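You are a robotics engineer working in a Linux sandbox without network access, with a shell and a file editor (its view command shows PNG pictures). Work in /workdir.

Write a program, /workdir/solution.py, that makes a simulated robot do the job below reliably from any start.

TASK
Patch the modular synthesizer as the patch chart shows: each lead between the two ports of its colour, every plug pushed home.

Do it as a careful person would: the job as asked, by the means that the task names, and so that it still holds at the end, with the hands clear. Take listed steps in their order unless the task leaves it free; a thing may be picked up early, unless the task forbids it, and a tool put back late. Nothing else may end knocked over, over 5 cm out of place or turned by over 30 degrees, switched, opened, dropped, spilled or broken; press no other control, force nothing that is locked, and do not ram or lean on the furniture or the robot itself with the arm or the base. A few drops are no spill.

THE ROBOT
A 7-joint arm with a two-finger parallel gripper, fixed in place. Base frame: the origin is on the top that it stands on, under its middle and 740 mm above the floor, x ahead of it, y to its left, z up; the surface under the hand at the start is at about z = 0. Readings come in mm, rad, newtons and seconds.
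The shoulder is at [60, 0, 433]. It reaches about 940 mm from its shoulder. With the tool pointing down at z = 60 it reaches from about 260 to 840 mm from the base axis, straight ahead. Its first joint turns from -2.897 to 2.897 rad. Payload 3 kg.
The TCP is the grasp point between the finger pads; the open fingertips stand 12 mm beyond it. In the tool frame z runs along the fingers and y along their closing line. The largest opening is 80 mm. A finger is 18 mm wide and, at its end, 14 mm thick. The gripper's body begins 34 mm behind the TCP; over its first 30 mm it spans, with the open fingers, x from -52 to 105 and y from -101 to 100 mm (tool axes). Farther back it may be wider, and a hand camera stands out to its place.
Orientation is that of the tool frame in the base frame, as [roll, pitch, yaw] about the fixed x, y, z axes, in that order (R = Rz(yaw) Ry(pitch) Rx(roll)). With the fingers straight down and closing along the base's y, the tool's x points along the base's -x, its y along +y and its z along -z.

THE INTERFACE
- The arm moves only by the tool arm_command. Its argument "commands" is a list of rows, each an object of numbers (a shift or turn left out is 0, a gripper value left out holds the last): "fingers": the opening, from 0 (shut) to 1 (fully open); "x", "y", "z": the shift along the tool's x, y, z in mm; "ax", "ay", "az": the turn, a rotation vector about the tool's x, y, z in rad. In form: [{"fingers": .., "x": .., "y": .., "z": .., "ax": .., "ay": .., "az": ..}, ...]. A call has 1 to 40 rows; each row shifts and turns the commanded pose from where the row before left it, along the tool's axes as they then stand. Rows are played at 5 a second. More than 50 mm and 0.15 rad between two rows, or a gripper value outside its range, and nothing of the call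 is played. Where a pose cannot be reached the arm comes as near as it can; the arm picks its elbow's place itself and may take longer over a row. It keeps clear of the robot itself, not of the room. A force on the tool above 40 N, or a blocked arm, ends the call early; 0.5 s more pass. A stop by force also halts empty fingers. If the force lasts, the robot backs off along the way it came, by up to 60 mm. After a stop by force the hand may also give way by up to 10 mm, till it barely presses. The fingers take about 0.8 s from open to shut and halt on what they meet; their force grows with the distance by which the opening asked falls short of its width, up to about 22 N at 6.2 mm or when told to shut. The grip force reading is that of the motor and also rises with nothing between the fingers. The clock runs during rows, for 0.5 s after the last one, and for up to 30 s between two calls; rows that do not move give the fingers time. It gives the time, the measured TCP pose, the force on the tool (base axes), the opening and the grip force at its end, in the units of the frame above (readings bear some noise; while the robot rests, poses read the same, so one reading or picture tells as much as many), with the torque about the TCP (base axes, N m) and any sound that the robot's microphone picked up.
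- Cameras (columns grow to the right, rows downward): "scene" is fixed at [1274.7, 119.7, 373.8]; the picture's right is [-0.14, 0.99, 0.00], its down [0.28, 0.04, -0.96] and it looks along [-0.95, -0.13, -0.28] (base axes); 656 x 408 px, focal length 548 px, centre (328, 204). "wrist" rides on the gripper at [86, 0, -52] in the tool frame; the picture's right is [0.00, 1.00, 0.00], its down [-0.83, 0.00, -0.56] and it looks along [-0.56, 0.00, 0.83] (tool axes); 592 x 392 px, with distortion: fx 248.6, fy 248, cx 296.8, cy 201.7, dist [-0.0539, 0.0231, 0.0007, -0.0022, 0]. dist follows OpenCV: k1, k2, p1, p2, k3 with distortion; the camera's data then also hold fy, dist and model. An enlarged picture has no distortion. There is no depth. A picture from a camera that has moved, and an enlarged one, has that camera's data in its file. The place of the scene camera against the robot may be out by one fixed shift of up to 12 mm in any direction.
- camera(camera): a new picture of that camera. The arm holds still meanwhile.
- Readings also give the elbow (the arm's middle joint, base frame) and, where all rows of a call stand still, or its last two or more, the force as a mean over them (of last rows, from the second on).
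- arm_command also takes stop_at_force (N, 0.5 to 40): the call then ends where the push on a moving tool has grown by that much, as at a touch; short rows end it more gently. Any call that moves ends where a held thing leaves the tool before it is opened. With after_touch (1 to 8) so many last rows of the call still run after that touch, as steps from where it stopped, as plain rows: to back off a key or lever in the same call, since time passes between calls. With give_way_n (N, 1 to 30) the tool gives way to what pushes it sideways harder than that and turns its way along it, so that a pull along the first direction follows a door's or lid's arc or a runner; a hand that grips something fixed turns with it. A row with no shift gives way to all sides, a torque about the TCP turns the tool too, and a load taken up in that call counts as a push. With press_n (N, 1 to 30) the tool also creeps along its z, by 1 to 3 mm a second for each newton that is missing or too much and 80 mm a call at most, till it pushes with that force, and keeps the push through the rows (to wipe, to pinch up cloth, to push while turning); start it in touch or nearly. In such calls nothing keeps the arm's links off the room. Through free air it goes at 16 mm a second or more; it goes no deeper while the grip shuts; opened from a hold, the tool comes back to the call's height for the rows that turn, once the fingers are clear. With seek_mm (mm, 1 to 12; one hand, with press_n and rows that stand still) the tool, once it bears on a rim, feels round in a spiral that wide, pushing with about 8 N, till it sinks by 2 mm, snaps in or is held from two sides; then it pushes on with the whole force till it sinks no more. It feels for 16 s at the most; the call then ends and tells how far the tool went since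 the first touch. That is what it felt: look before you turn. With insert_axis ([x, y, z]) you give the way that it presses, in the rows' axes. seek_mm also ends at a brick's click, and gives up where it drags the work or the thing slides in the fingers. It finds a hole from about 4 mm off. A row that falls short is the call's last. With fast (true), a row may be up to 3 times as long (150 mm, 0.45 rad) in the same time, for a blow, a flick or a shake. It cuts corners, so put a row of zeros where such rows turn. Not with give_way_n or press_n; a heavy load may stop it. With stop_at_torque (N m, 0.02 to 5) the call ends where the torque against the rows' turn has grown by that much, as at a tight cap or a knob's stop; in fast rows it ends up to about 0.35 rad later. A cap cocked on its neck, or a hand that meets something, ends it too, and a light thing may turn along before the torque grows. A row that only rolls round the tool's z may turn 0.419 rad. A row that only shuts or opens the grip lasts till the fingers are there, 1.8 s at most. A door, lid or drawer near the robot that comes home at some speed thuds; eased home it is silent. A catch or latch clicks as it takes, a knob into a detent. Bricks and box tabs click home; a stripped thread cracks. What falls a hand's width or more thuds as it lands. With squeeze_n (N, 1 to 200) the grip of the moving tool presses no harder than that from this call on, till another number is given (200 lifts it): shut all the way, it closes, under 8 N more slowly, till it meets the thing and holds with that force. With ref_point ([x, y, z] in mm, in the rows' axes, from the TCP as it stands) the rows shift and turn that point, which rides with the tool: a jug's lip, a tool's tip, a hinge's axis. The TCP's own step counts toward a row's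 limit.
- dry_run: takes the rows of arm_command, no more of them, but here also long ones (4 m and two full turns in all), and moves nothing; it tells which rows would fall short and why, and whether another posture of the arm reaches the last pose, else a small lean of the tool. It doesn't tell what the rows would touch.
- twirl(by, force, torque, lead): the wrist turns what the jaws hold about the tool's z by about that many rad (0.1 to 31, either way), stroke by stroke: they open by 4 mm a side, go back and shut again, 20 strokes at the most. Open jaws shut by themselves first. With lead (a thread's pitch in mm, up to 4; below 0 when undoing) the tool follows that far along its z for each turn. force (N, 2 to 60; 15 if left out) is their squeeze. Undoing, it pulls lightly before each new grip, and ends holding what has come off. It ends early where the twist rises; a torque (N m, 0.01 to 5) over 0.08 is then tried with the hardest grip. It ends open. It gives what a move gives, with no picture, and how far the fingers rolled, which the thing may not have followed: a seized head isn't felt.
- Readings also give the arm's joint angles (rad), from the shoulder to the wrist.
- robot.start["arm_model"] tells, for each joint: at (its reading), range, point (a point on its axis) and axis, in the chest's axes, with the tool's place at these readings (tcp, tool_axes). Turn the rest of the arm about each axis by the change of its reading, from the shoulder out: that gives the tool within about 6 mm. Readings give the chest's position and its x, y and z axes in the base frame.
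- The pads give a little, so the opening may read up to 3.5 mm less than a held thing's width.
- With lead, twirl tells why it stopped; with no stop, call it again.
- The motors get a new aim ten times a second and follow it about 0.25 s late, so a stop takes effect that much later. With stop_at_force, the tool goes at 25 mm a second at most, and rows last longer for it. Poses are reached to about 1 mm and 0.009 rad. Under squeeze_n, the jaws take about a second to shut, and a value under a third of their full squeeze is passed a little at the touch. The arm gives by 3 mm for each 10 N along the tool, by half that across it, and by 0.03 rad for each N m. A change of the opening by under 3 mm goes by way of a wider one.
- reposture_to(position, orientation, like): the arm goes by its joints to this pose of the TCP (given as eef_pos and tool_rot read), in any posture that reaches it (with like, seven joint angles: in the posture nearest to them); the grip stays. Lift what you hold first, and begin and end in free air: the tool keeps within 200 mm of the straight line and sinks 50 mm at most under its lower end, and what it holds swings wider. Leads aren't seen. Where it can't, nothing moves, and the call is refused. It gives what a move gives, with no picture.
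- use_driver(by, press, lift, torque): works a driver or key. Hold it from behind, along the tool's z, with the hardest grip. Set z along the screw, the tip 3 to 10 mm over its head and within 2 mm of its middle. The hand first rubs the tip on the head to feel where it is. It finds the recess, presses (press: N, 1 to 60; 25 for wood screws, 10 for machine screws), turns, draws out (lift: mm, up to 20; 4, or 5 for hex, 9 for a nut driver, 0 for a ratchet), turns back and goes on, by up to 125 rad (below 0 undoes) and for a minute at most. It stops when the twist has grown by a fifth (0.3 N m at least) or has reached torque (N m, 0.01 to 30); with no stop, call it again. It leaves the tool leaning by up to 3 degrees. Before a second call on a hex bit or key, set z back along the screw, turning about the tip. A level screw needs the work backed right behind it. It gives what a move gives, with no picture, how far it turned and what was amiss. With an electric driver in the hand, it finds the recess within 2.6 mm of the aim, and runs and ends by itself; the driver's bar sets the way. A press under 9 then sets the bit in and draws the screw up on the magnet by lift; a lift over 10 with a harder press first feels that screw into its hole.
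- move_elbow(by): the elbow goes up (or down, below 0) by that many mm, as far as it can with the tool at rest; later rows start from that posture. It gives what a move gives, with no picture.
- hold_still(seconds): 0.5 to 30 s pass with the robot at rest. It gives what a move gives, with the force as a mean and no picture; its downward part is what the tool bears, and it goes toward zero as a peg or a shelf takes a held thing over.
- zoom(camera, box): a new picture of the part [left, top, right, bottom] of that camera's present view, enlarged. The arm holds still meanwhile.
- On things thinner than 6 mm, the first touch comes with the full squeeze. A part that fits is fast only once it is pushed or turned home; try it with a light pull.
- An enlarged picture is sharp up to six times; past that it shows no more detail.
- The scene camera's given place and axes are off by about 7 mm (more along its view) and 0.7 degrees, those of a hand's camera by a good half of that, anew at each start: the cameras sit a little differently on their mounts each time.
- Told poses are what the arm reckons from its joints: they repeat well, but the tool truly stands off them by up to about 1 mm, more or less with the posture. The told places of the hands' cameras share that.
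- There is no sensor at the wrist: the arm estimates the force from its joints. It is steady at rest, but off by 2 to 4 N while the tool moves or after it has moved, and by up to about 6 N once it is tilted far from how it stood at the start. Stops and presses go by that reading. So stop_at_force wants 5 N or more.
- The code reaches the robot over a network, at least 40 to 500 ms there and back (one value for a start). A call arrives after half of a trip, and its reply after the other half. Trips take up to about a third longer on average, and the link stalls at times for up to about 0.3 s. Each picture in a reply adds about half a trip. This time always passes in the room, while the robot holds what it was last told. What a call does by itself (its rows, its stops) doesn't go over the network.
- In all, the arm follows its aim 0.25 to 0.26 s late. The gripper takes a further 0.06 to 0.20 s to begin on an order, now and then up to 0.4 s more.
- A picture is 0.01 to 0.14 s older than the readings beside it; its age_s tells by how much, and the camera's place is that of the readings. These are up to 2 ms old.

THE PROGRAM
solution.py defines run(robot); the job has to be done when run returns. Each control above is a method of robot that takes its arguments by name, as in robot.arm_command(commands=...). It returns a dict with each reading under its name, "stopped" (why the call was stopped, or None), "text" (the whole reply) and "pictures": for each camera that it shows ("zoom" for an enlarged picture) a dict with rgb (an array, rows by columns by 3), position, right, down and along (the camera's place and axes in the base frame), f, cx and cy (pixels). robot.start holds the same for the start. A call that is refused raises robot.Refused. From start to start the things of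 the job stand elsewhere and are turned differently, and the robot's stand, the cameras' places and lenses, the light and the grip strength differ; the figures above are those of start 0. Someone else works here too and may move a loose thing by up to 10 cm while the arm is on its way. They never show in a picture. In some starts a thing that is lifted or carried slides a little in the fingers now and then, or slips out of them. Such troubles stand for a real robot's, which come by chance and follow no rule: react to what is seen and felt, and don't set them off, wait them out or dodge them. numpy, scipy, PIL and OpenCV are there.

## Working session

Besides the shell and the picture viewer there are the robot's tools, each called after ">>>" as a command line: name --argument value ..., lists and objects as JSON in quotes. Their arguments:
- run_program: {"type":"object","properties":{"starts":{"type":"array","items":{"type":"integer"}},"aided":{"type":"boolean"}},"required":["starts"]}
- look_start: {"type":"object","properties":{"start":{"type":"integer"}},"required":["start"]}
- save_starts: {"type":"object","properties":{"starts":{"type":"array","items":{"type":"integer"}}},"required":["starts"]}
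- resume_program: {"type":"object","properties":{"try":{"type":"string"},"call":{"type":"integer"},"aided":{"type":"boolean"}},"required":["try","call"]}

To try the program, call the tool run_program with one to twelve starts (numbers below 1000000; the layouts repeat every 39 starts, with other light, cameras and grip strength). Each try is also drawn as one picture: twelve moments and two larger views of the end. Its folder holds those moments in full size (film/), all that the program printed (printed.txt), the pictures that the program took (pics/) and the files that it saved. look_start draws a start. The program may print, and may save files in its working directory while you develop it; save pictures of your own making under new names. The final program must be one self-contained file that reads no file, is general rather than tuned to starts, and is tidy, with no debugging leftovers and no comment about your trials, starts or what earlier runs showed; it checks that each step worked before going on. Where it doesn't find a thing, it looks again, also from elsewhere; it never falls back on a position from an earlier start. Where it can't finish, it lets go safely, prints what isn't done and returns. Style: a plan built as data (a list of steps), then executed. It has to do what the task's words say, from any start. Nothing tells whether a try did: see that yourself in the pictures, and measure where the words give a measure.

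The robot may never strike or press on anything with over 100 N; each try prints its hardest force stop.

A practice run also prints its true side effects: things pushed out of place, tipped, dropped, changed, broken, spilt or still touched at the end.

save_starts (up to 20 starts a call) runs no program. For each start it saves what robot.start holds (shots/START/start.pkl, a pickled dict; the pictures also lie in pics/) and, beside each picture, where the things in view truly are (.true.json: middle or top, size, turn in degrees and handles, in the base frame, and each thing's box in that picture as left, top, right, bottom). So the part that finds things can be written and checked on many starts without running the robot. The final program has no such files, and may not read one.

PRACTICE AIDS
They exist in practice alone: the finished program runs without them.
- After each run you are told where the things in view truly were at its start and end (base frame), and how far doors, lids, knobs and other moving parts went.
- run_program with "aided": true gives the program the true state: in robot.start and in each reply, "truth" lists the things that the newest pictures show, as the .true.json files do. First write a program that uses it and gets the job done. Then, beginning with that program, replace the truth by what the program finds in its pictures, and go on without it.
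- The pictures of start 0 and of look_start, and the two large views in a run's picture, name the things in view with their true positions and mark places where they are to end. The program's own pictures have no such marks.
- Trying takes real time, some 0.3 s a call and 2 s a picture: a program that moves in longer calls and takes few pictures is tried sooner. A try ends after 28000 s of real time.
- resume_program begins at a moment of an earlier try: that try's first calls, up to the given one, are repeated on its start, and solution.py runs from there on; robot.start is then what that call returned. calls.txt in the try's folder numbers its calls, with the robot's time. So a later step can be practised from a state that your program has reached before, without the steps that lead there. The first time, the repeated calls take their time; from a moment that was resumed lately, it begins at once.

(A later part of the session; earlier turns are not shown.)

```bash
cd /workdir; cat src/d_arm.py
```

```text
# ---------------------------------------------------------------- the arm

def hand_axes(heading, tilt):
    """The camera's side of the hand faces `heading`; `tilt` swings the fingers from straight down to that side."""
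    return axes_from(level(heading) * np.sin(tilt) - UP * np.cos(tilt), level(heading) * np.cos(tilt) + UP * np.sin(tilt))


def heading_of(hand):
    return azimuth(hand.axes[:, 1]) + np.pi / 2


def tilt_of(hand):
    return np.arctan2(hand.axes[:, 2] @ level(heading_of(hand)), -hand.axes[2, 2])


def hub_for(hand, swing=0.0, tilted=False):
    """A pose above this one and above everything on the table, where the arm is at ease."""
    axes = hand_axes(heading_of(hand) + swing, np.clip(tilt_of(hand), -0.85, 0.85) if tilted else 0)
    wrist = (hand.at - axes[:, 2] * WRIST_LENGTH) * [1, 1, 0]
    outwards = np.clip(np.linalg.norm(wrist), 400, 660) - np.linalg.norm(wrist)
    return Pose(hand.at + unit(wrist) * outwards, axes).at_height(HUB_HEIGHT)


def hubs_for(hand):
    """Hubs with their costs; the others are for when the wrist can't reach the first."""
    return [(abs(swing) / 2 + tilted / 4, hub_for(hand, swing, tilted)) for swing in (0, -0.8, 0.8) for tilted in (False, True)]


def poses_along(path, step):
    """Even steps from the path's first pose through the others, the first left out."""
    poses = []
    for start, goal in zip(path, path[1:]):
        swing = turn_of(goal.axes @ start.axes.T)
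        count = np.ceil(max(np.linalg.norm(goal.at - start.at) / step, np.linalg.norm(swing) / min(0.14, step / 180), 1))
        poses += [between(start, goal, share) for share in np.arange(1, count + 1) / count]
    return poses


def excess(amount, scale):
    """A cost that is 0 up to an amount of 0 and 1 at `scale`."""
    return (np.maximum(amount, 0) / scale) ** 2


class Linkage:
    """The arm's joints. It works on many postures at once, one in each row."""

    # Balls round the links: a blend of upper arm, elbow, wrist and flange, shifts along the elbow's and the wrist's axis, a radius.
    BALLS = np.array([[1, 0, 0, 0, 0, 0, 70], [0, 1, 0, 0, -55, 0, 80], [0, 1, 0, 0, 55, 0, 80], [0, 0.7, 0.3, 0, 0, 0, 65],
                      [0, 0.45, 0.55, 0, 0, 45, 65], [0, 0.2, 0.8, 0, 0, 75, 50], [0, 0, 1, 0, 0, 75, 58], [0, 0, 1, 0, 0, 0, 58],
                      [0, 0, 0.5, 0.5, 0, 0, 60]])

    def __init__(self, start):
        model = {name: np.array(value) for name, value in start["arm_model"].items()}
        self.zero, self.limits, self.axes = model["at"], model["range"], model["axis"]
        self.limits[3, 0] = STRAIGHT_ELBOW
        self.points = model["point"] + start["chest position"]
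        self.tool = Pose(model["tcp"] + start["chest position"], model["tool_axes"].T)
        self.skews = np.cross(np.eye(3), (self.axes / np.linalg.norm(self.axes, axis=1, keepdims=True))[:, None])

    def forward(self, joints):
        """The tool's place and axes, and each joint's point and axis."""
        angles = (joints - self.zero)[..., None, None]
        turns = np.eye(3) + np.sin(angles) * self.skews + (1 - np.cos(angles)) * (self.skews @ self.skews)
        axes, shift = np.tile(np.eye(3), (len(joints), 1, 1)), np.zeros((len(joints), 3))
        points, directions = [], []
        for k in range(7):
            points.append(axes @ self.points[k] + shift)
            directions.append(axes @ self.axes[k])
            axes = axes @ turns[:, k]
            shift = points[-1] - axes @ self.points[k]
        return axes @ self.tool.at + shift, axes @ self.tool.axes, np.stack(points, 1), np.stack(directions, 1)

    def towards(self, joints, goal, most=np.inf):
        """The least change of the joints towards the goal, and how far off they were."""
        at, axes, points, directions = self.forward(joints)
        jacobian = np.concatenate([np.cross(directions, at[:, None] - points) / 300, directions], -1)
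        swing = goal.axes @ axes.transpose(0, 2, 1)
        miss = np.column_stack([(goal.at - at) / 300, (swing - swing.transpose(0, 2, 1))[:, [2, 0, 1], [1, 2, 0]] / 2])
        size = np.linalg.norm(miss, axis=1)
        miss = miss * np.minimum(1, most / (size + 1e-9))[:, None]
        weights = np.linalg.solve(jacobian.transpose(0, 2, 1) @ jacobian + 1e-4 * np.eye(6), miss[..., None])
        return joints + (jacobian @ weights)[..., 0], size

    def postures(self, goal):
        """Postures that reach the goal, with the elbow in various places."""
        joints = np.array([[azimuth(goal.at) + swing, lean, -swing, 2.1, 0, 1, wrist] for swing, lean, wrist in
                           itertools.product(np.linspace(-1.5, 1.5, 9), (-0.5, 0.2, 0.9), (-3, -0.8, 1.4))])
        for _ in range(25):
            joints, miss = self.towards(joints, goal, most=0.3)
        joints = joints[((self.forward(joints)[1] * goal.axes).sum((1, 2)) > 2.9) & (miss < 0.003)]
        flipped = joints * [1, -1, 1, 1, 1, 1, 1] + [np.pi, 0, np.pi, 0, 0, 0, 0]  # the same, with the shoulder turned round
        joints, distinct = wrapped(np.vstack([joints, flipped]), self.limits.mean(1) - np.pi), []
        for posture in joints[self.margins(joints) > 0.1]:
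            if all(np.abs(posture - other).max() > 0.22 for other in distinct):
                distinct.append(posture)
        return np.reshape(distinct, (-1, 7))

    def margins(self, joints):
        return np.minimum(joints - self.limits[:, 0], self.limits[:, 1] - joints).min(-1)

    def follow(self, joints, path):
        """The joints at each step of the path, as the arm would move them."""
        track = [joints]
        for pose in poses_along(path, 35):
            track.append(self.towards(track[-1], pose)[0])
        return np.array(track)

    def strain(self, track, room, from_here=False):
        """For each posture: about 0 where the track is easy, more near limits and obstacles, infinite past them.

        A track that begins where the arm stands may be as tight as it is there.
        """
        _, _, points, directions = self.forward(track.reshape(-1, 7))
        balls, radii = self.BALLS[:, :4] @ points[:, [2, 3, 5, 6]] + self.BALLS[:, 4:6] @ directions[:, [3, 5]], self.BALLS[:, 6]
        gaps = room.gaps(balls) - radii
        for side in (-75, 75):  # the shoulder's housing
            housing = self.points[0] + side * directions[:, None, 1]
            gaps[:, 5:] = np.minimum(gaps[:, 5:], np.linalg.norm(balls[:, 5:] - housing, axis=-1) - radii[5:] - 80)
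        gaps, margins = gaps.min(1).reshape(track.shape[:2]), self.margins(track)
        gap, margin, jump = gaps.min(0), margins.min(0), np.abs(np.diff(track, axis=0)).max((0, 2))
        elbow = points[:, 3, 2].reshape(track.shape[:2]).min(0)
        cost = excess(50 - gap, 25) + excess(0.35 - margin, 0.15) + excess(jump - 0.3, 0.15) + excess(700 - elbow, 200)
        clear = (gap > 5) | from_here & (gap > gaps[0] - 2)
        within = (margin > 0.06) | from_here & (margin > margins[0] - 0.01)
        return np.where(clear & within & (jump < 0.7), cost, np.inf)

    def strays(self, postures):
        """The joints on the way through these postures, and how far the tool is from a straight line at each."""
        track = np.vstack([np.linspace(a, b, 36 // (len(postures) - 1)) for a, b in zip(postures, postures[1:])])
        places = self.forward(track)[0]
        return track, places - np.linspace(places[0], places[-1], len(track))

    def ways_between(self, start, goal):
        """Lists of postures to stop at on the way from one to another: lest the tool swing far out, or the upper arm lean far back."""
        if np.linalg.norm(self.strays([start, goal])[1], axis=1).max() < 80:
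            yield []
        else:
            even = np.linspace(start, goal, 4)[1:3].ravel()
            bounds = np.minimum(np.tile(self.limits[:, 0] + 0.1, 2), even - 0.01), np.maximum(np.tile(self.limits[:, 1] - 0.1, 2), even + 0.01)
            fit = least_squares(lambda x: np.r_[self.strays([start, x[:7], x[7:], goal])[1].ravel() / 200, x - even], even, bounds=bounds, max_nfev=12)
            yield [fit.x[:7], fit.x[7:]]
        midway = (start + goal) / 2
        yield [midway - 0.7 * np.array([0, midway[1], 0, abs(midway[1]), 0, 0, 0])]


class Arm:
    """Moves, fingers and the wrist camera."""

    def __init__(self, robot):
        self.robot, self.state = robot, robot.start
        self.linkage = Linkage(robot.start)
        self.mount = self.pose.inverse() @ View(robot.start["pictures"]["wrist"]).told
        self.correction = np.zeros(6)
        self.pops = self.snaps = 0  # how often a plug was heard coming out or falling, and going home

    @property
    def pose(self):
        return Pose(np.array(self.state["eef_pos"], float), Rotation.from_euler("xyz", self.state["tool_rot"]).as_matrix())

    @property
    def joints(self):
        return np.array([self.state["joint angles"]], float)

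    @property
    def opening(self):
        return self.state["gripper_width"]

    def heard(self, sound):
        return any("heard" in line and sound in line for line in self.state["text"].splitlines())

    def note(self, reply):
        """Keep the readings of a move; tells why it was stopped, if it was."""
        self.state = reply
        self.pops += self.heard("pop") or self.heard("thud")
        self.snaps += self.heard("snap")
        return reply["stopped"]

    def command(self, rows, **options):
        return self.note(self.robot.arm_command(commands=rows, **options))

    def steer(self, goals, step, opening=None, **options):
        """Send the rows that lead through the goals; tells why they were stopped, if they were."""
        poses = [self.pose] + poses_along([self.pose, *goals], step)
        expected = self.linkage.follow(self.joints, [self.pose, *goals])[-1, 0]  #DEV
        moves = [a.inverse() @ b for a, b in zip(poses, poses[1:])]
        rows = [dict(zip(("x", "y", "z", "ax", "ay", "az"), map(float, np.r_[move.at, turn_of(move.axes)]))) for move in moves]
        if opening is not None:
            rows[0]["fingers"] = opening / 80
        for first in range(0, len(rows), 40):
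            if self.command(rows[first:first + 40], **options):
                trace("STOP", self.state["stopped"][:90], self.pose.at, "left", goals[-1].at - self.pose.at, self.state["ft_force"])  #DEV
                return self.state["stopped"]
        trace("  move", goals[-1].at.round(), len(rows), "miss %.1f" % self.miss(goals[-1]), "F %.0f" % np.linalg.norm(self.state["ft_force"]), self.joints[0], "dq %.2f" % np.abs(expected - self.joints[0]).max())  #DEV
        return None

    def miss(self, goal):
        offset = self.pose.inverse() @ goal
        return max(np.linalg.norm(offset.at), np.linalg.norm(turn_of(offset.axes)) * 100)

    def move(self, *goals, step=45, opening=None):
        stopped = self.steer(goals, step, opening)
        if not stopped and 3 < self.miss(goals[-1]) < 15:
            stopped = self.steer(goals[-1:], 10)
        if stopped or self.miss(goals[-1]) > 8:
            raise Setback(f"a move was stopped ({stopped})" if stopped else "a pose is out of reach")

    def feel(self, *goals, force, step=20):
        """Go slowly through the goals; tells whether nothing held the hand back by that force."""
        return not self.steer(goals, step, stop_at_force=force)

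    def strain(self, path, room):
        """The strain of going through these poses from where the arm stands."""
        return self.linkage.strain(self.linkage.follow(self.joints, [self.pose, *path]), room, from_here=True)[0]

    def back_from_here(self, path):
        """The path's poses from the one that the hand is nearest to back to the first."""
        return path[np.argmin([np.linalg.norm(pose.at - self.pose.at) for pose in path])::-1]

    def skim(self, path):
        """Go through the poses among the leads. Where one catches on the hand well short of the end, step back and go on higher up."""
        poses = poses_along([self.pose, *path], 18)
        for _ in range(4):
            free = self.feel(*poses, force=6)
            if self.miss(poses[-1]) < 20:
                return
            if free:
                raise Setback("a pose is out of reach")
            trace("CAUGHT")  #DEV
            back, *ahead = poses[max(len(self.back_from_here(poses)) - 3, 0):]
            poses = [back] + [pose.shifted(UP * 25) for pose in (back, *ahead)]
        raise Setback("a lead kept holding the hand back")

    def reposture(self, pose, like):
        """Go to the pose by the joints; tells whether the robot found a way."""
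        try:
            stopped = self.note(self.robot.reposture_to(position=pose.at.tolist(), like=like.tolist(),
                                                        orientation=Rotation.from_matrix(pose.axes).as_euler("xyz").tolist()))
        except self.robot.Refused as why:  #DEV
            trace("  refused", self.joints[0], like, str(why)[:200])  #DEV
            return False  #DEV
        except self.robot.Refused:
            return False
        trace("  reposture", like, self.joints[0] - like, self.state["stopped"], self.pose.at - pose.at)  #DEV
        if stopped:
            raise Setback(f"a move was stopped ({stopped})")
        return True

    def prepare(self, first, rest, room):
        """Go to the hub that a path begins with, in the posture that makes the path easiest; tells whether there is one.

        The path comes in two parts: up to its hardest pose, and the rest.
        """
        linkage, hub, path = self.linkage, first[0], first + rest
        postures = linkage.follow(linkage.postures(first[-1]), first[::-1])[-1]
        strays = [np.linalg.norm(linkage.strays([self.joints[0], posture])[1], axis=1).max() for posture in postures]
        costs = linkage.strain(linkage.follow(postures, path), room) + 0.7 + (np.minimum(strays, 200) / 120) ** 2
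        trace("  prepare", self.strain(path, room), np.sort(costs)[:3], np.isfinite(costs).sum())  #DEV
        for k in np.argsort(costs)[:8]:
            if not costs[k] < self.strain(path, room):
                break
            for stops in linkage.ways_between(self.joints[0], postures[k]):
                track = linkage.strays([self.joints[0], *stops, postures[k]])[0]
                strain = linkage.strain(track[:, None], room, from_here=True)[0]
                poses = [Pose(*(part[0] for part in linkage.forward(stop[None])[:2])) for stop in stops]
                if (costs[k] + strain / 2 < self.strain(path, room) and all(pose.at[2] > ABOVE_LEADS + 40 for pose in poses)
                        and all(map(self.reposture, poses + [hub], stops + [postures[k]]))):
                    return True
        reachable = np.isfinite(self.strain(path, room))
        if reachable:
            self.move(hub)
        return reachable

    def fingers(self, opening):
        self.command([{"fingers": opening / 80}])

    def lean_down(self, *depths):
        """Shift the arm's aim down by each depth in turn."""
        self.command([dict(zip("xyz", map(float, -self.pose.axes[2] * depth))) for depth in depths])

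    def press_down(self, force, seek):
        """Creep straight down, feel that far round for a hole and push into it; tells whether it sank, and whether it snapped."""
        stopped = self.command([{}] * 3, press_n=force, seek_mm=seek, insert_axis=[float(v) for v in -self.pose.axes[2]])
        trace("press", force, seek, self.state["stopped"], [l for l in self.state["text"].split("\n") if "heard" in l or "touch" in l], self.opening, self.state["ft_force"])  #DEV
        snapped = self.heard("snap")
        if not stopped:  # the arm still pushes
            self.lean_down(-max(self.state["ft_force"][2], 0) / 4)
        return snapped or "sank" in (stopped or ""), snapped

    def looking(self, eye, heading, pitch=0.0):
        """The hand pose that puts the camera at `eye`, looking down or by `pitch` towards the heading."""
        along = self.mount.axes[:, 2]
        axes = hand_axes(heading, pitch - np.arctan2(along[0], along[2]))
        return Pose(np.asarray(eye, float) - axes @ self.mount.at, axes)

    def look(self):
        return View(self.robot.camera(camera="wrist")["pictures"]["wrist"], self.correction)

    def look_between_fingers(self, spot):
        """An enlarged view of a tool-frame spot, and the hand's pose when it was taken."""
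        lens = View(self.robot.start["pictures"]["wrist"])
        lens.pose = self.mount
        size = np.array(lens.rgb.shape[1::-1], float)
        half = size / 6
        middle = np.clip(lens.project(spot)[0], half, size - half)
        reply = self.robot.zoom(camera="wrist", box=[float(v) for v in np.r_[middle - half, middle + half]])
        view = View(reply["pictures"]["zoom"], self.correction)
        return view, view.told @ self.mount.inverse()
```

```bash
cd /workdir; cat src/e_plan.py
```

```text
# ---------------------------------------------------------------- room for the hand

def box_surface(low, high, spacing):
    ticks = [np.linspace(a, b, int(np.ceil((b - a) / spacing)) + 1) for a, b in zip(low, high)]
    points = np.array(list(itertools.product(*ticks)))
    return points[(np.isclose(points, low) | np.isclose(points, high)).any(1)]


def box_distance(points, low, high):
    low, high = np.asarray(low), np.asarray(high)
    beyond = [np.maximum(low[..., k] - points[..., k], points[..., k] - high[..., k]) for k in range(3)]
    return np.sqrt(sum(np.maximum(b, 0) ** 2 for b in beyond)) + np.minimum(np.max(beyond, axis=0), 0)


def from_hands(points, hands, boxes):
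    """For each pose of the hand, how far each point is from the nearest of these boxes on it."""
    local = np.array([hand.local(points) for hand in hands], np.float32)
    return np.min([box_distance(local, low, high) for low, high in boxes.astype(np.float32)], axis=0)


def brushing(cable, hands):
    """For each pose: about how many of the cable's points the hand touches or has between its fingers."""
    return np.clip(1 - from_hands(cable, hands, SPAN_BOXES) / 7, 0, 1.5).sum(1)


def beads(spots, height, radius):
    """Upright rods as balls: rows of x, y, z and radius."""
    return np.reshape([[*(spot + UP * z), radius] for spot in spots for z in np.linspace(0, height, 6)], (-1, 4))


BODY_POINTS = np.vstack([box_surface(low, high, 14 if high[2] > -100 else 45) for low, high in BODY_BOXES])
FINGER_POINTS = np.vstack([box_surface(low, high, 9) for low, high in FINGER_BOXES])


class Room:
    """What the hand and the arm have to keep clear of: blocks and rigid balls, and, if they can, cables."""

    def __init__(self, bench, panel, chart, floor, filled=(), cables=()):
        self.bench, self.panel, base = bench, panel, Pose(np.zeros(3), np.eye(3))
        self.blocks = [(base, [-2000, -2000, -100], [2000, 2000, floor]), *((base, low, high) for low, high in STAND_BOXES)]
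        self.blocks += [block for block in ((panel, CASE_LOW, CASE_HIGH), (bench, SHELF_LOW, SHELF_HIGH), (chart, CARD_LOW, CARD_HIGH))
                        if block[0]]
        self.cables = np.vstack([np.zeros((0, 3)), *cables])
        if panel:
            self.blocks += [(panel, low, high) for low, high in CHEEK_BOXES]
            self.jacks = [panel.place(jack_spot(port)) for port in filled]
            self.balls = np.vstack([beads(panel.place(knob_spots()), KNOB_HEIGHT - 6, KNOB_RADIUS),
                                    beads(self.jacks, BARREL_LENGTH - 3, BARREL_RADIUS), beads(self.jacks, BODY_LENGTH - 4, RELIEF_RADII[1])])

    def gaps(self, points):
        """The distance of each point from the nearest block."""
        return np.min([box_distance(frame.local(points), low, high) for frame, low, high in self.blocks], axis=0)

    def settled(self, plug):
        """The plug resting on what lies under it, if it was measured to do nearly that."""
        radii = np.array([TIP_RADIUS, BARREL_RADIUS, BARREL_RADIUS]) * np.linalg.norm(plug.axis[:2])
        gap = self.gaps(plug.front - np.outer([-TIP_LENGTH, 0, BARREL_LENGTH], plug.axis) - np.outer(radii, UP)).min()
        return Plug(plug.front - UP * gap, plug.axis) if -4 < gap < 2.5 else plug

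    def crowding(self, hands):
        """For each pose: 0 with ample room, more as it gets tight, infinite where the hand would touch a rigid thing."""
        fingers, body = (np.minimum(self.gaps(np.array([hand.place(points) for hand in hands])).min(1),
                                    (from_hands(self.balls[:, :3], hands, boxes) - self.balls[:, 3]).min(1))
                         for points, boxes in ((FINGER_POINTS, SPAN_BOXES[-1:]), (BODY_POINTS, BODY_BOXES)))
        cost = excess(14 - body, 5) + excess(5 - fingers, 5) + brushing(self.cables, hands) / 14
        return np.where((fingers > 0.5) & (body > 2), cost, np.inf)

    def crowding_along(self, path):
        return self.crowding([pose for pose in poses_along(path, 40) if pose.at[2] < 290] or path[-1:]).max()

    def snagging(self, tips):
        """The cost of an upright plug's tip going through these places, where it might hook a cable or pin it down."""
        swept = np.vstack([np.linspace(start, end, 12) for start, end in zip(tips, tips[1:])])
        near = self.cables[np.linalg.norm(self.cables - tips[-1], axis=1) < 130]
        return np.clip(1.5 - distances(near, swept + UP * TIP_LENGTH / 2).min(1) / 10, 0, 1).sum() / 1.5


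# ---------------------------------------------------------------- grips and routes

Grip = namedtuple("Grip", "cost plug hand held")
Route = namedtuple("Route", "grip side descent lift carry leaving")

# Angles in degrees between plug and fingers, with their costs. Above 0 the tip points to the camera's side.
SLANTS = {36: 0.4, 40: 0.1, 43: 0, 48: 0.1, 54: 0.4, 60: 1, -45: 3, -54: 2.7, -62: 2.4, -72: 2, -84: 2}
# Angles in degrees from the synthesizer's front at which a lead's free end may be laid, with their costs.
TRAILS = {0: 0, -15: 0.3, 15: 0.3, -30: 0.8, 30: 0.8, -45: 1.8, 45: 1.8, -60: 3, 60: 3}
# Heights of the tip as it arrives above the jack, with their costs: over the cables, or under them.
ARRIVALS = {25: 0, 7: 0.6, 70: 0.8}


def held_plug(slant, depth):
    """A plug in the tool frame, at `slant` to the fingers, whose corner reaches `depth` past its axis."""
    axis = np.array([np.sin(abs(slant)), np.cos(slant)])
    point = FINGER_CORNER * [-1, 1] - depth * np.array([-axis[1], axis[0]])
    enters, leaves = (-FINGER_CORNER[0] - point[0]) / axis[0], np.min((FINGER_CORNER - point) / axis)
    x, z = point + axis * ((enters + leaves) / 2 + GRIP_SPOT)
    return Plug(np.array([x * np.sign(slant), 0, z]), np.array([np.sin(slant), 0, np.cos(slant)]))


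def hand_holding(held, plug, side):
    """The hand pose at which `held` coincides with `plug`, the hand leaning out to `side` of it."""
    return Pose(plug.front, axes_from(plug.axis, side)) @ Pose(held.front, axes_from(held.axis, -UP)).inverse()


def hand_over(held, spot, side):
    """The hand pose at which the held plug stands upright with its tip at the spot."""
    return hand_holding(held, Plug(spot + UP * TIP_LENGTH, -UP), side)


def before(hand, by):
    """The pose on the way down to a grip."""
    return hand.shifted(unit(UP - hand.axes[:, 2]) * by)


def grips_for(plug, cable, room, neighbours):
    """Ways to take hold of a loose plug: rolled round it, or askew, so that the pads turn it as they shut.

    A hand that pushes the plug's own cable moves the plug, so that costs as much as touching other leads.
    """
    upper, spot = unit(UP - plug.axis * plug.axis[2] + 1e-6), plug.front - plug.axis * GRIP_SPOT
    if abs(plug.axis[2]) > 0.8:
        stances = [(roll, 0, 0) for roll in range(-180, 180, 20)]
    else:
        stances = [(roll, skew, (roll / 40) ** 2 + (skew / 14) ** 2) for roll in (0, -12, 12, -25, 25) for skew in (0, -12, 12, -22, 22)]
    cables = np.vstack([cable[np.linalg.norm(cable - spot, axis=1) > 28], room.cables[np.linalg.norm(room.cables - spot, axis=1) < 50]])
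    barrels = np.reshape([other.front - other.axis * back for other in neighbours for back in range(2, 30, 5)], (-1, 3))
    depths, grips = np.array([10.5, 9, 7, 5.2, 4.2, 3.4]), []
    for (slant, penalty), (roll, skew, awkwardness) in itertools.product(SLANTS.items(), stances):
        axis = turn(upper * np.radians(skew)) @ plug.axis
        helds = [held_plug(np.radians(slant), depth) for depth in depths]
        hands = [hand_holding(held, Plug(spot + axis * GRIP_SPOT, axis), turn(axis * np.radians(roll)) @ upper) for held in helds]
        costs = room.crowding(hands) + (depths[0] - depths) / 5
        best = np.argmin(costs)
        descent = [before(hands[best], by) for by in (0, 12, 25, 45)]
        touching = brushing(cables, descent).max() + excess(BARREL_RADIUS + 2.5 - from_hands(barrels, descent, SPAN_BOXES).min(initial=99), 1)
        grips.append(Grip(costs[best] + penalty + awkwardness + touching, plug, hands[best], helds[best]))
    return grips


def likeness(grip, routes):
    """About how many of the routes have this grip."""
    return sum(np.exp(-np.linalg.norm(grip.hand.axes - route.grip.hand.axes) / 0.5) for route in routes)


def swing_between(start, goal):
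    return wrapped(heading_of(goal) - heading_of(start))


def arrivals(start, jack, direction, room):
    """The tip's last places on its way from `start`, coming in from that direction, with their costs."""
    for height, cost in ARRIVALS.items():
        tips = [jack + direction * 65 + UP * (height + 20), jack + direction * 30 + UP * (height + 3), jack + UP * height]
        yield cost + room.snagging([start, *tips, jack]), tips


def free_carries(grip, jack, side, room, partner):
    """Paths for a lead's first plug: set the hanging end down, then draw the plug to above the jack."""
    for (angle, cost), reach, swing in itertools.product(TRAILS.items(), (205, 170), (0, -0.6, 0.6, -1.2, 1.2)):
        trail, first_side = turn(UP * np.radians(angle)) @ -room.panel.axes[:, 1], turn(UP * swing) @ side
        if max(trail @ side, trail @ first_side) > 0.35 or not 290 < np.linalg.norm((jack + trail * 150)[:2]) < 740:
            continue
        landing = jack + trail * reach
        start = landing + first_side * 55 - UP * (room.gaps(landing + UP * 20) - 20).clip(0, PANEL_HEIGHT - MAT_THICKNESS)
        crossed = distances(room.jacks, np.linspace(jack, landing, 12)).min(1)
        cost += excess(45 - crossed, 22).sum() + (205 - reach) / 60 + abs(swing) * 0.7
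        # The hand pushes the cable away from its own side; if that is to the back, the cable drags the free end along.
        cost += excess(trail @ side + 0.5, 0.4) + excess(-side @ room.panel.axes[:, 1], 0.3)
        # A cable that is bowed away from a partner jack in the row ahead would later flop over the jacks between them.
        bow = np.cross(trail, -side)[2] * np.sign((partner - jack) @ room.panel.axes[:, 0])
        cost += min(excess(0.3 - bow, 0.17), 12) * ((jack - partner) @ room.panel.axes[:, 1] > ROW_PITCH / 2)
        cost += excess(MAT_FRONT + 45 - room.bench.local([landing, start])[:, 1].min(), 25)
        for extra, tips in arrivals(start + UP * 120, jack, unit((start - jack) * [1, 1, 0]), room):
            # The higher the plug arrives, the nearer to the case its cable drags the free end.
            rest = room.panel.local(jack + trail * min(175 - 1.2 * (tips[-1] - jack)[2], 145))
            extra += excess(65 - box_distance(rest, CASE_LOW, CASE_HIGH), 10)
            sides = [turn(UP * swing * share) @ side for share in (1, 1, 0.3, 0.1, 0)]
            yield cost + extra, list(zip([start + UP * 180, start + UP * 120, *tips], sides))


def tethered_carries(grip, jack, side, room, anchor):
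    """Paths for a lead's second plug, within the cable's reach of the first."""
    forwards, start = -room.panel.axes[:, 1], tip_of(grip.plug)
    for swing, out, height in itertools.product((0, -0.9, 0.9), (0, 60), (50, 130)):
        direction = turn(UP * swing) @ side
        stage = jack + direction * 85 + forwards * out + UP * height
        span = np.linalg.norm(stage + UP * TIP_LENGTH - anchor)
        cost = abs(swing) / 3 + out / 100 + height / 200 + excess(span - 0.8 * CABLE_LENGTH, 15)
        cost += room.snagging([start + UP * 35, (start + stage) / 2 + UP * height / 2, stage])
        for extra, tips in arrivals(stage, jack, direction, room):
            yield cost + extra, [(tip, side) for tip in (stage, *tips)]


def eased(hand):
    """The pose, tipped outwards if the wrist is so high and so near to the robot's base that the elbow would fold too far."""
    wrist = hand.place([0, 0, -WRIST_LENGTH])
    lean = np.clip((400 - np.linalg.norm(wrist[:2])) / 150, 0, 0.5) * np.clip((wrist[2] - 275) / 30, 0, 1)
    return Pose(hand.at, turn(np.cross(UP, level(azimuth(hand.at))) * lean) @ hand.axes)


def ways_out(hand, room):
    """From a thing that was let go to a hub, with their costs; the hand turns only once it is above the leads."""
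    back = hand.shifted(-hand.axes[:, 2] * 45)
    clears = ((0, hand.shifted(-hand.axes[:, 2] * 100)), (0.2, back.shifted(UP * 40)))
    ways = [(cost + extra, [back, eased(clear), eased(clear.at_height(max(clear.at[2], ABOVE_LEADS))), hub])
            for (cost, hub), (extra, clear) in itertools.product(hubs_for(hand), clears)]
    return [(cost + room.crowding_along(way), way) for cost, way in ways]


def ways_in(hand, room):
    """From a hub down to a grip, with their costs; the last pose but one is for a last look at the plug."""
    near = before(hand, 70)
    ways = [(cost, [hub, eased(Pose(near.at, between(near, hub).axes).at_height(max(near.at[2] + 20, 220))), eased(near), hand])
            for cost, hub in hubs_for(hand)]
    descending = room.crowding([before(hand, by) for by in (12, 22, 35, 50)]).max()
    return [(cost + max(room.crowding_along(way[:3]), descending), way) for cost, way in ways]


class Planner:
    """A best-first search for the way to grip a plug and bring it to the jack.

    `partner` is the jack for the lead's other end, which is in if `tethered`; routes that are like the `failed` ones cost more.
    Each stage checks one more part of a route and yields what may follow, with the least that it can cost.
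    The arm's joints are followed outwards from the seated plug, for each posture that reaches it.
    """

    def __init__(self, linkage, room, jack, partner, tethered, failed):
        self.linkage, self.room, self.jack, self.partner, self.tethered, self.failed = linkage, room, jack, partner, tethered, failed
        self.sides = [turn(UP * angle) @ room.panel.axes[:, 1] for angle in np.radians(np.arange(0, 360, 10))]
        self.slants, self.crowdings, self.stances = set(), {}, {}

    def best_route(self, grips):
        order, queue = itertools.count(), []
        costs = [grip.cost + 5 * likeness(grip, self.failed) for grip in grips]
        found = [(cost, partial(self.take, cost, grip)) for grip, cost in zip(grips, costs)]
        for count in range(2500):
            for cost, stage in found:
                if np.isfinite(cost):
                    heapq.heappush(queue, (cost, next(order), stage))
            if not queue:
                break
            cost, _, stage = heapq.heappop(queue)
            if isinstance(stage, Route):
                trace("route", "slant %.0f" % np.degrees(np.arctan2(stage.grip.held.axis[0], stage.grip.held.axis[2])), "skew %.0f" % np.degrees(stage.grip.plug.axis @ stage.grip.hand.axes[:, 1]), "lean %.0f" % np.degrees(wrapped(azimuth(stage.side) - azimuth(self.room.panel.axes[:, 1]))), "cost %.1f grip %.1f" % (cost, stage.grip.cost), "n", count, "via", *[((p.place(tip_of(stage.grip.held)) - self.jack) @ self.room.panel.axes).round() for p in (stage.carry[-4], stage.carry[-2])])  #DEV
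                return stage
            found = stage()
        trace("route none", count, len(grips))  #DEV
        return None

    def strains(self, postures, path):
        track = self.linkage.follow(postures, path)
        return 0.6 * self.linkage.strain(track, self.room), track[-1]

    def take(self, cost, grip):
        """Check the way to the grip. A first plug needs only the best grip of each slant."""
        if tuple(grip.held.axis) in self.slants:
            return
        postures = self.linkage.postures(grip.hand)
        if len(postures):
            ways = [(extra + self.strains(postures, way[::-1])[0].min(), way) for extra, way in ways_in(grip.hand, self.room)]
            extra, descent = min(ways, key=lambda item: item[0])
            yield cost + extra, partial(self.lean, cost + extra, grip, descent)

    def lean(self, cost, grip, descent):
        """Choose the side that the hand leans to at the jack."""
        slant = tuple(grip.held.axis)
        if slant in self.slants:
            return
        if not self.tethered:
            self.slants.add(slant)
        hands = [hand_over(grip.held, self.jack - UP * TIP_LENGTH, side) for side in self.sides]
        if tuple(grip.held.front) not in self.crowdings:
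            self.crowdings[tuple(grip.held.front)] = self.room.crowding(hands)
        for side, seated, crowding in zip(self.sides, hands, self.crowdings[tuple(grip.held.front)]):
            total = cost + crowding + (swing_between(grip.hand, seated) / (1.2 if self.tethered else 4)) ** 2
            total += 20 * (distances(self.room.jacks, self.jack + side * ROW_PITCH) < 22).any()  # a plug right under the fingers
            total += sum(1.5 * np.exp(-np.linalg.norm(side - route.side) / 0.4) for route in self.failed)
            yield total, partial(self.seat, total, Route(grip, side, descent, [], None, [seated]))

    def seat(self, cost, route):
        """Check the way out from the jack, and choose the carry."""
        (seated,), stance = route.leaving, tuple(np.r_[route.grip.held.axis, route.side])
        if stance not in self.stances:
            postures, ways = self.linkage.postures(seated), ways_out(seated, self.room)
            strains = np.array([extra + self.strains(postures, [seated] + way)[0] for extra, way in ways])
            easy = np.isfinite(strains).any(0)
            self.stances[stance] = postures[easy], strains.min(0)[easy], [ways[k][1] for k in strains.argmin(0)[easy]]
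        postures, strains, exits = self.stances[stance]
        carries = (tethered_carries if self.tethered else free_carries)(route.grip, self.jack, route.side, self.room, self.partner)
        for extra, places in sorted(carries, key=lambda carry: carry[0])[:12] if len(postures) else []:
            costs = cost + extra + strains
            yield costs.min(), partial(self.carry, costs, route, places, postures, exits)

    def carry(self, costs, route, places, postures, exits):
        """Check the carry, and choose the hub that the arm comes from."""
        hand, carry = route.grip.hand, [hand_over(route.grip.held, tip, side) for tip, side in places]
        if self.tethered:
            lifted = hand.shifted(UP * 35 + unit((self.partner - route.grip.plug.front) * [1, 1, 0] + 1e-6) * 8)
            carry = [lifted, between(lifted, carry[0]).at_height(max(carry[0].at[2], lifted.at[2]))] + carry
        crowding = self.room.crowding_along(carry)
        if not np.isfinite(crowding):
            return
        strains, postures = self.strains(postures, route.leaving + carry[::-1])
        costs = costs + crowding + strains / 2
        if not self.tethered:
            hub, above = route.descent[:2]
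            lift = [hand.shifted(UP * 40), Pose(hand.at, above.axes).at_height(200), hub]
            starts = [(extra, [hub], route._replace(lift=lift, carry=[hub] + carry)) for extra, hub in hubs_for(carry[0])]
        else:
            starts = [(0, route.descent, route._replace(carry=carry))]
            starts += [(0.5, way, route._replace(carry=carry, descent=way)) for _, way in ways_in(hand, self.room)]
        for extra, way, whole in starts:
            yield costs.min() + extra, partial(self.begin, costs + extra, whole, postures, exits, way + carry[:1])

    def begin(self, costs, route, postures, exits, way):
        """Check the way from the hub, and then the whole path forwards, as the joints don't quite retrace their track."""
        strains, postures = self.strains(postures, way[::-1])
        costs = costs + strains / 2
        for k in np.argsort(costs)[:3]:
            whole = route._replace(leaving=route.leaving + exits[k])
            path = (whole.carry if whole.lift else whole.descent + whole.carry) + whole.leaving
            if np.isfinite(costs[k]):
                yield costs[k] + excess(self.strains(postures[k:k + 1], path)[0][0] - 2, 1.5), whole


def lengths_along(cable, start):
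    """About how much cable there is from `start` to each of its points."""
    spans = distances(np.vstack([start, cable]), np.vstack([start, cable]))
    lengths = dijkstra(np.where(spans < 28, spans, 0), indices=0)
    return np.where(np.isfinite(lengths), lengths, spans[0])[1:]


def clear_place(room, origin):
    """A place just above the mat in front of `origin`, with few leads near the way out to it."""
    x = np.clip(room.panel.local(origin)[0] * 0.7, -110, 110)
    places = room.panel.place([[x + aside, -175, MAT_THICKNESS + 16 - PANEL_HEIGHT] for aside in range(-90, 91, 15)])
    ways = [np.linspace(place, place + unit((origin - place) * [1, 1, 0] + 1e-6) * 60, 6) for place in places]
    costs = [np.clip(1.5 - distances(room.cables, way).min(1) / 24, 0, 1).sum() / 8 for way in ways]
    radii = np.linalg.norm(places[:, :2], axis=1)
    return places[np.argmin(costs + np.linspace(-1.5, 1.5, len(places)) ** 2 + excess(400 - radii, 30) + excess(radii - 680, 30))]


def pinches_for(cable, spot, room, misses):
    """The cable's points, each with a pose to pinch it there, best first: near the spot, with room, and square to it."""
    pieces = connected_components(distances(cable, cable) < 20)[1]
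    pinches, lengths, shunned = [], lengths_along(cable, spot), [*(jack + UP * 25 for jack in room.jacks), *misses]
    for k in np.unique(cable // 14, axis=0, return_index=True)[1]:
        if (pieces == pieces[k]).sum() < 8 or (distances(shunned, cable[k])[:, 0] < [35] * len(room.jacks) + [18] * len(misses)).any():
            continue
        apart = np.linalg.norm(cable - cable[k], axis=1)
        at = cable[apart < 14].mean(0)
        direction = np.linalg.svd(cable[apart < 14] - at)[2][0]
        at = at + UP * max(FINGER_CORNER[1] + 6 - room.gaps(at + UP * 5), 0)
        others = room.cables[np.linalg.norm(room.cables - at, axis=1) < 50]
        for heading, tilt in itertools.product(azimuth(direction) + np.arange(8) * np.pi / 4, (0, -0.6, 0.6, -1.1, 1.1)):
            hand = eased(Pose(at, hand_axes(heading, tilt)))
            _, across, along = np.abs(direction @ hand.axes)
            if across < 0.4 and along < 0.8:
                cost = lengths[k] / 12 + 6 * across + 3 * along + abs(tilt) + brushing(cable[apart > 25], [hand])[0] / 8
                pinches.append((cost + brushing(others, [hand])[0] + room.crowding([hand, before(hand, 20)]).max(), k, hand))
    return [pinch[1:] for pinch in sorted(pinches, key=lambda pinch: pinch[0]) if np.isfinite(pinch[0])]


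def shifts_for(cable, spot, tethers, wish, room, misses):
    """Ways down to pinch a lead near the spot, each with a path that moves it towards `wish` as far as its tethers allow.

    A tether is the top of a seated plug, with the slack from there to each of the cable's points.
    A lead with one plug in is lifted and swung round that plug, so that its free end points away from it.
    """
    for k, hand in pinches_for(cable, spot, room, misses)[:40]:
        heading, goal, swings = heading_of(hand), wish, [0]
        for top, slack in tethers:
            goal = top + (goal - top) * np.clip(0.85 * slack[k] / np.linalg.norm(goal - top), 0.1, 1)
        height = max(hand.at[2], goal[2], room.panel.at[2] + (50 if tethers else 110))
        over = np.r_[((hand.at + goal) / 2 if tethers else goal + room.panel.axes[:, 1] * 70)[:2], height]
        if len(tethers) == 1:
            near = np.linalg.norm(cable - cable[k], axis=1) < 20
            onwards = np.sign((slack[near] - slack[near].mean()) @ cable[near] @ hand.axes[:, 0])
            swings = wrapped(azimuth(goal - top) - azimuth(onwards * level(heading))) * np.array([0.9, 0.45])
            over = top + unit(level(azimuth(over - top)) + 0.45 * UP) * np.linalg.norm(goal - top)
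        descents = [way for cost, way in sorted(ways_in(hand, room), key=lambda way: way[0]) if np.isfinite(cost)]
        for swing in swings:
            path = [eased(pose) for pose in (hand.at_height(height), Pose(over, hand_axes(heading + swing / 2, tilt_of(hand) / 3)),
                                             Pose(goal, hand_axes(heading + swing, 0)))]
            if np.isfinite(room.crowding_along([hand] + path)):
                yield from ((descent, path) for descent in descents)
```

```bash
cd /workdir; sed -n 1,290p src/f_job.py
```

```text
# ---------------------------------------------------------------- the job

Step = namedtuple("Step", "action arguments")
TRIES_PER_ROUND = 5


class Job:
    """What is known of the scene, and the actions that the plan's steps name."""

    def __init__(self, robot):
        self.arm = Arm(robot)
        self.panel = self.pattern = self.chart = self.gains = None
        self.bench = None      # where the panel first stood, square to the mat and the shelf
        self.biases = [np.zeros(3)]  # by how much the seated plugs seemed to be off their jacks
        self.patch = {}        # colour -> its two ports
        self.filled = {}       # port -> how many pops had been heard when its plug was last known to be home
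        self.standing = {}     # port -> how far above home a plug seems to stand that wasn't heard to snap in
        self.cables = {}       # colour -> points on that lead, as far as the last look showed it
        self.whereabouts = {}  # colour -> where its loose plugs are expected
        self.failed = defaultdict(list)  # port -> routes that didn't work
        self.misses = defaultdict(list)  # colour -> where a pinch didn't catch that lead
        self.fumbles = Counter()         # colour -> how often its plug wasn't caught, as the lead lies now
        self.shifts = Counter()          # colour -> how often it was to be laid anew; poorer grips will do then
        self.clearings = Counter()       # port -> how often another lead was to be moved off it
        self.pushes = Counter()          # port -> how often its standing plug was pushed without a snap
        self.inspected = False           # whether all ports were looked at since a lead was last touched

    def jack(self, port):
        return self.panel.place(jack_spot(port))

    def anchors(self, colour):
        return [self.jack(port) for port in self.patch[colour] if port in self.filled]

    def stands_in(self, port):
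        return self.standing.get(port, np.inf) < TIP_LENGTH - 4

    @property
    def backwards(self):
        return azimuth(self.panel.axes[:, 1])

    @property
    def table(self):
        return self.panel.at[2] - PANEL_HEIGHT if self.panel else 0.0

    def room(self, but=None):
        cables = [points for colour, points in self.cables.items() if colour != but]
        return Room(self.bench, self.panel, self.chart, self.table + MAT_THICKNESS, self.filled, cables)

    def in_free_air(self, points):
        """Which points lie where a lead can be."""
        gaps = Room(self.bench, self.panel, self.chart, self.table).gaps(points)
        return (gaps > 0.5) & (points[..., 2] < self.panel.at[2] + 170) & (self.chart.local(points)[..., 2] > 8)

    # -- looking

    def look_from(self, poses):
        """A view from each of the poses that is in reach; the arm comes and goes by way of a hub."""
        arm, views = self.arm, []
        first, last = (pose if pose.at[2] > HUB_HEIGHT else hub_for(pose, tilted=True) for pose in (poses[0], poses[-1]))
        if not arm.prepare([first, poses[0]], [*poses[1:], last], self.room()):
            return [view for pose in poses for view in self.look_from([pose])] if len(poses) > 1 else []
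        for pose in poses:
            arm.move(pose, opening=0)
            views.append(arm.look())
        arm.move(last)
        return views

    def look_at_panel(self, *places):
        """Views from these eyes in the panel's frame, each with its swing and pitch towards the back."""
        views = self.look_from([self.arm.looking(self.panel.place(eye), self.backwards + swing, pitch) for eye, swing, pitch in places])
        if len(views) < min(len(places), 3):
            raise Setback("too few views are in reach")
        return views

    def look_over(self, *spots):
        """Each colour's silhouettes in views along a zigzag from the first spot to the last; also takes stock."""
        local = self.panel.local(spots)
        y, height, pitch, nearest = (max(local[0, 1], -150) - 25, 215, 0.3, 330) if local[0, 1] < -60 else (-20, 275, 0.05, 365)
        xs = np.arange(-400, 400, 10)
        radii = np.linalg.norm(self.panel.place([[[x, y - out, 0] for x in xs] for out in (0, 75, 200)])[..., :2], axis=-1)
        xs = xs[(radii[:2].min(0) > nearest) & (radii.max(0) < 740)]
        low = np.clip(local[:, 0].min() - 70, xs.min(), xs.max() - 150)
        high = np.clip(local[:, 0].max() + 70, low + 150, xs.max())
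        xs = np.linspace(low, high, max(int(round((high - low) / 85)) + 1, 3))
        xs = xs[::-1] if self.panel.local(self.arm.pose.at)[0] > xs.mean() else xs
        views = self.look_at_panel(*(((x, y - 75 * (k % 2), height + 15 * (k % 2)), 0, pitch + 0.2 * (k % 2)) for k, x in enumerate(xs)))
        return self.take_stock(views)

    def take_stock(self, views):
        """Note where the panel stands and the cables run, and revise which ports are filled where the views leave no doubt."""
        panel, spots = follow_panel(views, self.panel, self.pattern), [jack_spot(port) for port in PORTS]
        if np.linalg.norm(panel.place(spots) - self.panel.place(spots), axis=1).max() > 1.8:
            trace("MOVED", self.panel.local(panel.at), np.degrees(azimuth(panel.axes[:, 0] @ self.panel.axes)))  #DEV
            self.panel = panel
        silhouettes = {colour: [Silhouette(view, colour, self.gains) for view in views] for colour in self.patch}
        for colour, ports in self.patch.items():
            self.cables[colour] = find_cable(silhouettes[colour], self.in_free_air)
            rises = [rise_in(silhouettes[colour], self.jack(port)) for port in ports]
            if any(r != np.inf for r in rises) or any(p in self.filled for p in ports): trace("rises", colour, *[r if r is None else round(r, 1) for r in rises])  #DEV
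            for port, rise in zip(ports, rises):
                if rise is not None:
                    self.revise(colour, port, rise)
        return silhouettes

    def revise(self, colour, port, rise):
        """A plug snaps as it goes home and pops as it comes out. Without those sounds, it takes two pushes or two looks."""
        known = self.filled.get(port)
        if rise < 1.2 and (known is not None or self.pushes[port] > 1):
            self.filled[port] = self.arm.pops
        elif known is None or known < self.arm.pops:
            if known is not None: trace("UNFILLED", colour, port, rise)  #DEV
            self.standing[port] = rise
            if self.filled.pop(port, None) is not None:
                self.whereabouts[colour] = self.jack(port)
        elif rise == np.inf:
            trace("DOUBT", colour, port)  #DEV
            self.filled[port] = -1

    def loose_end(self, colour):
        """Where the last look showed the free end of a lead that has one plug in, or the middle of any other."""
        cable, anchors = self.cables[colour], self.anchors(colour)
        if len(cable) < 8:
            return self.whereabouts.get(colour, self.panel.place([0, -130, 0]))
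        pieces = connected_components(distances(cable, cable) < 50)[1]
        cable = cable[pieces == np.argmax(np.bincount(pieces))]  # the others are specks of that colour elsewhere
        if len(anchors) == 1:
            return cable[np.argmax(lengths_along(cable, anchors[0] + UP * BODY_LENGTH))]
        return np.median(cable, axis=0)

    # -- survey

    def find_panel(self):
        """Find the panel roughly in the pictures at hand, or else by swivelling the hand; then look at it from above."""
        arm = self.arm
        matches = [match_panel(View(picture)) for picture in arm.robot.start["pictures"].values()]
        arm.move(arm.pose.at_height(max(arm.pose.at[2], HUB_HEIGHT)), opening=0)
        for swing, tilt in ((0, 0), (-0.9, 0.3), (0.9, 0.3), (0, 0.6)):
            if max(score for score, _ in matches) < 0.66:
                pose = Pose(arm.pose.at, hand_axes(azimuth(arm.pose.at) + np.pi + swing, tilt)).at_height(HUB_HEIGHT + 50)
                arm.move(pose)
                matches.append(match_panel(arm.look()))
        score, panel = max(matches, key=lambda match: match[0])
        trace("match", [m[0] for m in matches], panel and panel.at)  #DEV
        if score < 0.55:
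            raise Setback("the synthesizer wasn't found")
        self.bench = self.panel = panel
        views = self.look_from([arm.looking(panel.place([0, -40, 330]), azimuth(panel.at) + np.pi)])
        for score, panel in map(match_panel, views):
            trace("match", score, panel and panel.at)  #DEV
            if score > 0.6:
                self.bench = self.panel = panel
        return views

    def survey(self):
        arm = self.arm
        self.bench = self.panel = self.chart = None
        overhead = self.find_panel()
        ahead = self.look_at_panel(((90, -70, 300), 0.25, 0.65), ((0, -20, 330), 0, 0.75), ((-90, -70, 300), -0.25, 0.65))
        down = self.look_at_panel(((-130, -110, 270), -0.3, 0.15), ((0, -160, 290), 0, 0.15), ((130, -110, 270), 0.3, 0.15), ((0, -60, 290), 0, 0))
        self.panel = align_columns(overhead + down, self.panel)
        for reach in (14, 4):
            self.panel, arm.correction = adjust_panel(overhead + ahead + down, self.panel, arm.correction, reach)
        self.bench, self.gains, self.pattern = self.panel, white_gains(down, self.panel), panel_print(down, self.panel)
        face, readings = find_chart(ahead, self.panel), []
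        for view in ahead:
            with contextlib.suppress(Setback):
                readings.append(read_chart(view, face, self.gains))
        if not readings or any(patch != readings[0][0] for patch, _ in readings):
            raise Setback("the chart couldn't be read")
        self.patch, self.chart = readings[0]
        self.take_stock(down)
        self.whereabouts = {colour: self.loose_end(colour) for colour in self.patch}

    # -- one plug

    def search(self, colour, port):
        """The lead's loose plugs, and the views of them: first where they are expected, then all about the synthesizer."""
        def wanted(points):
            free = [np.linalg.norm(points - anchor - UP * 18, axis=-1) > 22 for anchor in self.anchors(colour)]
            return np.all([self.in_free_air(points), *free], axis=0)

        looked, places = [], [self.panel.place([x, y, 0]) for y in (-130, 0) for x in (0, -170, 170)]
        for _ in range(4):
            looked.append(self.whereabouts[colour])
            silhouettes = self.look_over(looked[-1], self.jack(port))[colour]
            if port in self.filled or self.stands_in(port):
                return [], silhouettes
            plugs = [self.room().settled(plug) for plug in find_plugs(silhouettes, wanted)]
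            self.whereabouts[colour] = np.mean([middle_of(plug) for plug in plugs], axis=0) if plugs else self.loose_end(colour)
            if plugs:
                break
            if distances(looked, self.whereabouts[colour]).min() < 40:
                if len(self.cables[colour]) > 25 and len(looked) > 1:
                    break
                self.whereabouts[colour] = places[np.argmax(distances(places, looked).min(1).clip(0, 120))]
        return plugs, silhouettes

    def pick(self, colour, grip, descent, silhouettes):
        arm, (_, plug, hand, held) = self.arm, grip
        arm.move(*descent[1:-1], opening=OPENING)
        nearest = sorted(silhouettes, key=lambda silhouette: np.linalg.norm(silhouette.view.pose.at - plug.front))[:3]
        closeup = Silhouette(arm.look(), colour, self.gains)
        closer, shares = fit_plug(nearest + [closeup], plug)
        trace("pick", colour, self.panel.local(plug.front), plug.axis @ self.panel.axes, "refit", closer.front - plug.front, shares, "held", held.front)  #DEV
        # The fingers or the cable may hide much of the plug from so near; then its colour has to show where it was.
        shift = np.linalg.norm(closer.front - plug.front)
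        in_place = shift < 2 and (closeup.inset(plug.front - np.outer([4, 10, 16, 22], plug.axis)) > 1).sum() >= 3
        if not (shares[-1] > 0.5 and shift < 8 or in_place):
            raise Setback(f"the {colour} plug isn't where it was seen")
        closer = self.room().settled(closer) if shares[-1] > 0.5 else plug
        hand = Pose(closer.front, axes_from(closer.axis, hand.axes[:, 1])) @ Pose(plug.front, axes_from(plug.axis, hand.axes[:, 1])).inverse() @ hand
        arm.move(before(hand, 28), step=25)
        if not arm.feel(hand, force=12, step=5) and not arm.feel(hand, force=10, step=3) and arm.miss(hand) > 2.5:
            raise Setback(f"something lay in the hand's way to the {colour} plug")
        snapshot(self, "grip")  #DEV
        arm.fingers(0)
        trace("grip", arm.opening, arm.pose.at - hand.at)  #DEV
        if not 8.7 < arm.opening < 12:
            raise Setback(f"the fingers missed the {colour} plug's barrel")

    def check_hold(self, colour):
        if self.arm.opening < 7:
            raise Setback(f"the {colour} plug slipped out of the fingers")

    def measure(self, colour, nominal, last, pressed):
        """The plug in the tool frame; as it was last, if a lead or the case hides it."""
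        self.check_hold(colour)
        seen, score = fit_held(*self.arm.look_between_fingers(nominal.front - nominal.axis * 8), nominal, pressed)
        return seen if score > 0.36 else last

    def insert(self, colour, jack, route, room):
        """Feel for the jack and push the plug in.

        Further tries aim nearer and farther, the way that the camera judges worst.
        """
        arm, nominal, side = self.arm, route.grip.held, route.side
        jack, held = jack + np.median(self.biases, axis=0), nominal
        for attempt, offset in enumerate((-0.4, -0.4, -4.5, 4)):
            held, aim = self.measure(colour, nominal, held, attempt > 0), jack + side * offset
            if held.axis @ nominal.axis < 0.96 or not np.isfinite(room.crowding([hand_over(held, aim - UP * 8, side)])[0]):
                raise Setback(f"the {colour} plug has slid too far in the fingers")
            arm.move(hand_over(held, aim + UP * 7, side), step=12)
            arm.move(hand_over(held, aim + UP * 2.5, side), step=8)
            snapshot(self, "aim")  #DEV
            sank, snapped = arm.press_down(11, 4.5)
            height = arm.pose.at[2]
            if sank and not snapped:
                _, snapped = arm.press_down(18, 1)
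            self.check_hold(colour)
            off = arm.pose.place(held.front) - jack
            trace("seek", off @ self.panel.axes, snapped, "bias", np.median(self.biases, axis=0) @ self.panel.axes)  #DEV
            if snapped:
                self.biases.append(np.median(self.biases, axis=0) + (off * [1, 1, 0]).clip(-1.5, 1.5))
                return
            if sank and height - arm.pose.at[2] < 3 and 0 < off[2] < 7:  # one that had tipped over in the fingers would have gone on tipping
                return self.push_again(colour, jack, route, off[2])
            astray = np.linalg.norm((off - side * offset)[:2]) > 9 or off[2] < -4  # the panel isn't where it was
            held = self.measure(colour, nominal, held, True)
            stands = arm.pose.carry(held)
            off = stands.front - jack
            trace("stands", off @ self.panel.axes, stands.axis)  #DEV
            if sank and -3 < off[2] < 9.5 and np.linalg.norm(off[:2]) < 6 and stands.axis[2] < -0.97:
                return self.push_again(colour, jack, route, off[2])
            arm.move(arm.pose.shifted(UP * max(TIP_LENGTH + 9 - off[2], 9)), step=12)
            if astray:
                break
        raise Setback(f"the {colour} plug didn't find its jack")

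    def push_again(self, colour, jack, route, rise):
        """Take a new, unstrained grip of a plug that stands about `rise` above home, and push."""
        arm, nominal = self.arm, route.grip.held
        arm.fingers(BARREL_RADIUS * 2 + 7)
        arm.move(hand_over(nominal, jack + UP * (max(rise, 3) - TIP_LENGTH), route.side), step=8)
        arm.fingers(0)
        self.check_hold(colour)
        arm.press_down(22, 1)

    def push_home(self, colour, port, silhouettes):
        """Take hold of a plug that stands in its jack, from the side with the most room, and push it."""
        arm, room = self.arm, self.room(but=colour)
        plug = Plug(self.jack(port) + UP * max(self.standing[port], 0), -UP)
        grips = [grip for grip in grips_for(plug, self.cables[colour], room, []) if np.isfinite(grip.cost)]
        for grip in sorted(grips, key=lambda grip: grip.cost + 5 * likeness(grip, self.failed[port]))[:25]:
            cost, descent = min(ways_in(grip.hand, room), key=lambda way: way[0])
            if np.isfinite(cost) and arm.prepare(descent, [], room):
                trace("push_home", "slant %.0f" % np.degrees(np.arctan2(grip.held.axis[0], grip.held.axis[2])), "lean %.0f" % np.degrees(wrapped(azimuth(-grip.hand.axes[:, 2]) - self.backwards)), grip.cost, cost)  #DEV
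                self.failed[port].append(Route(grip, level(azimuth(-grip.hand.axes[:, 2])), descent, [], [], []))
                self.pick(colour, grip, descent, silhouettes)
                self.pushes[port] += 1
                return arm.press_down(22, 1)
```

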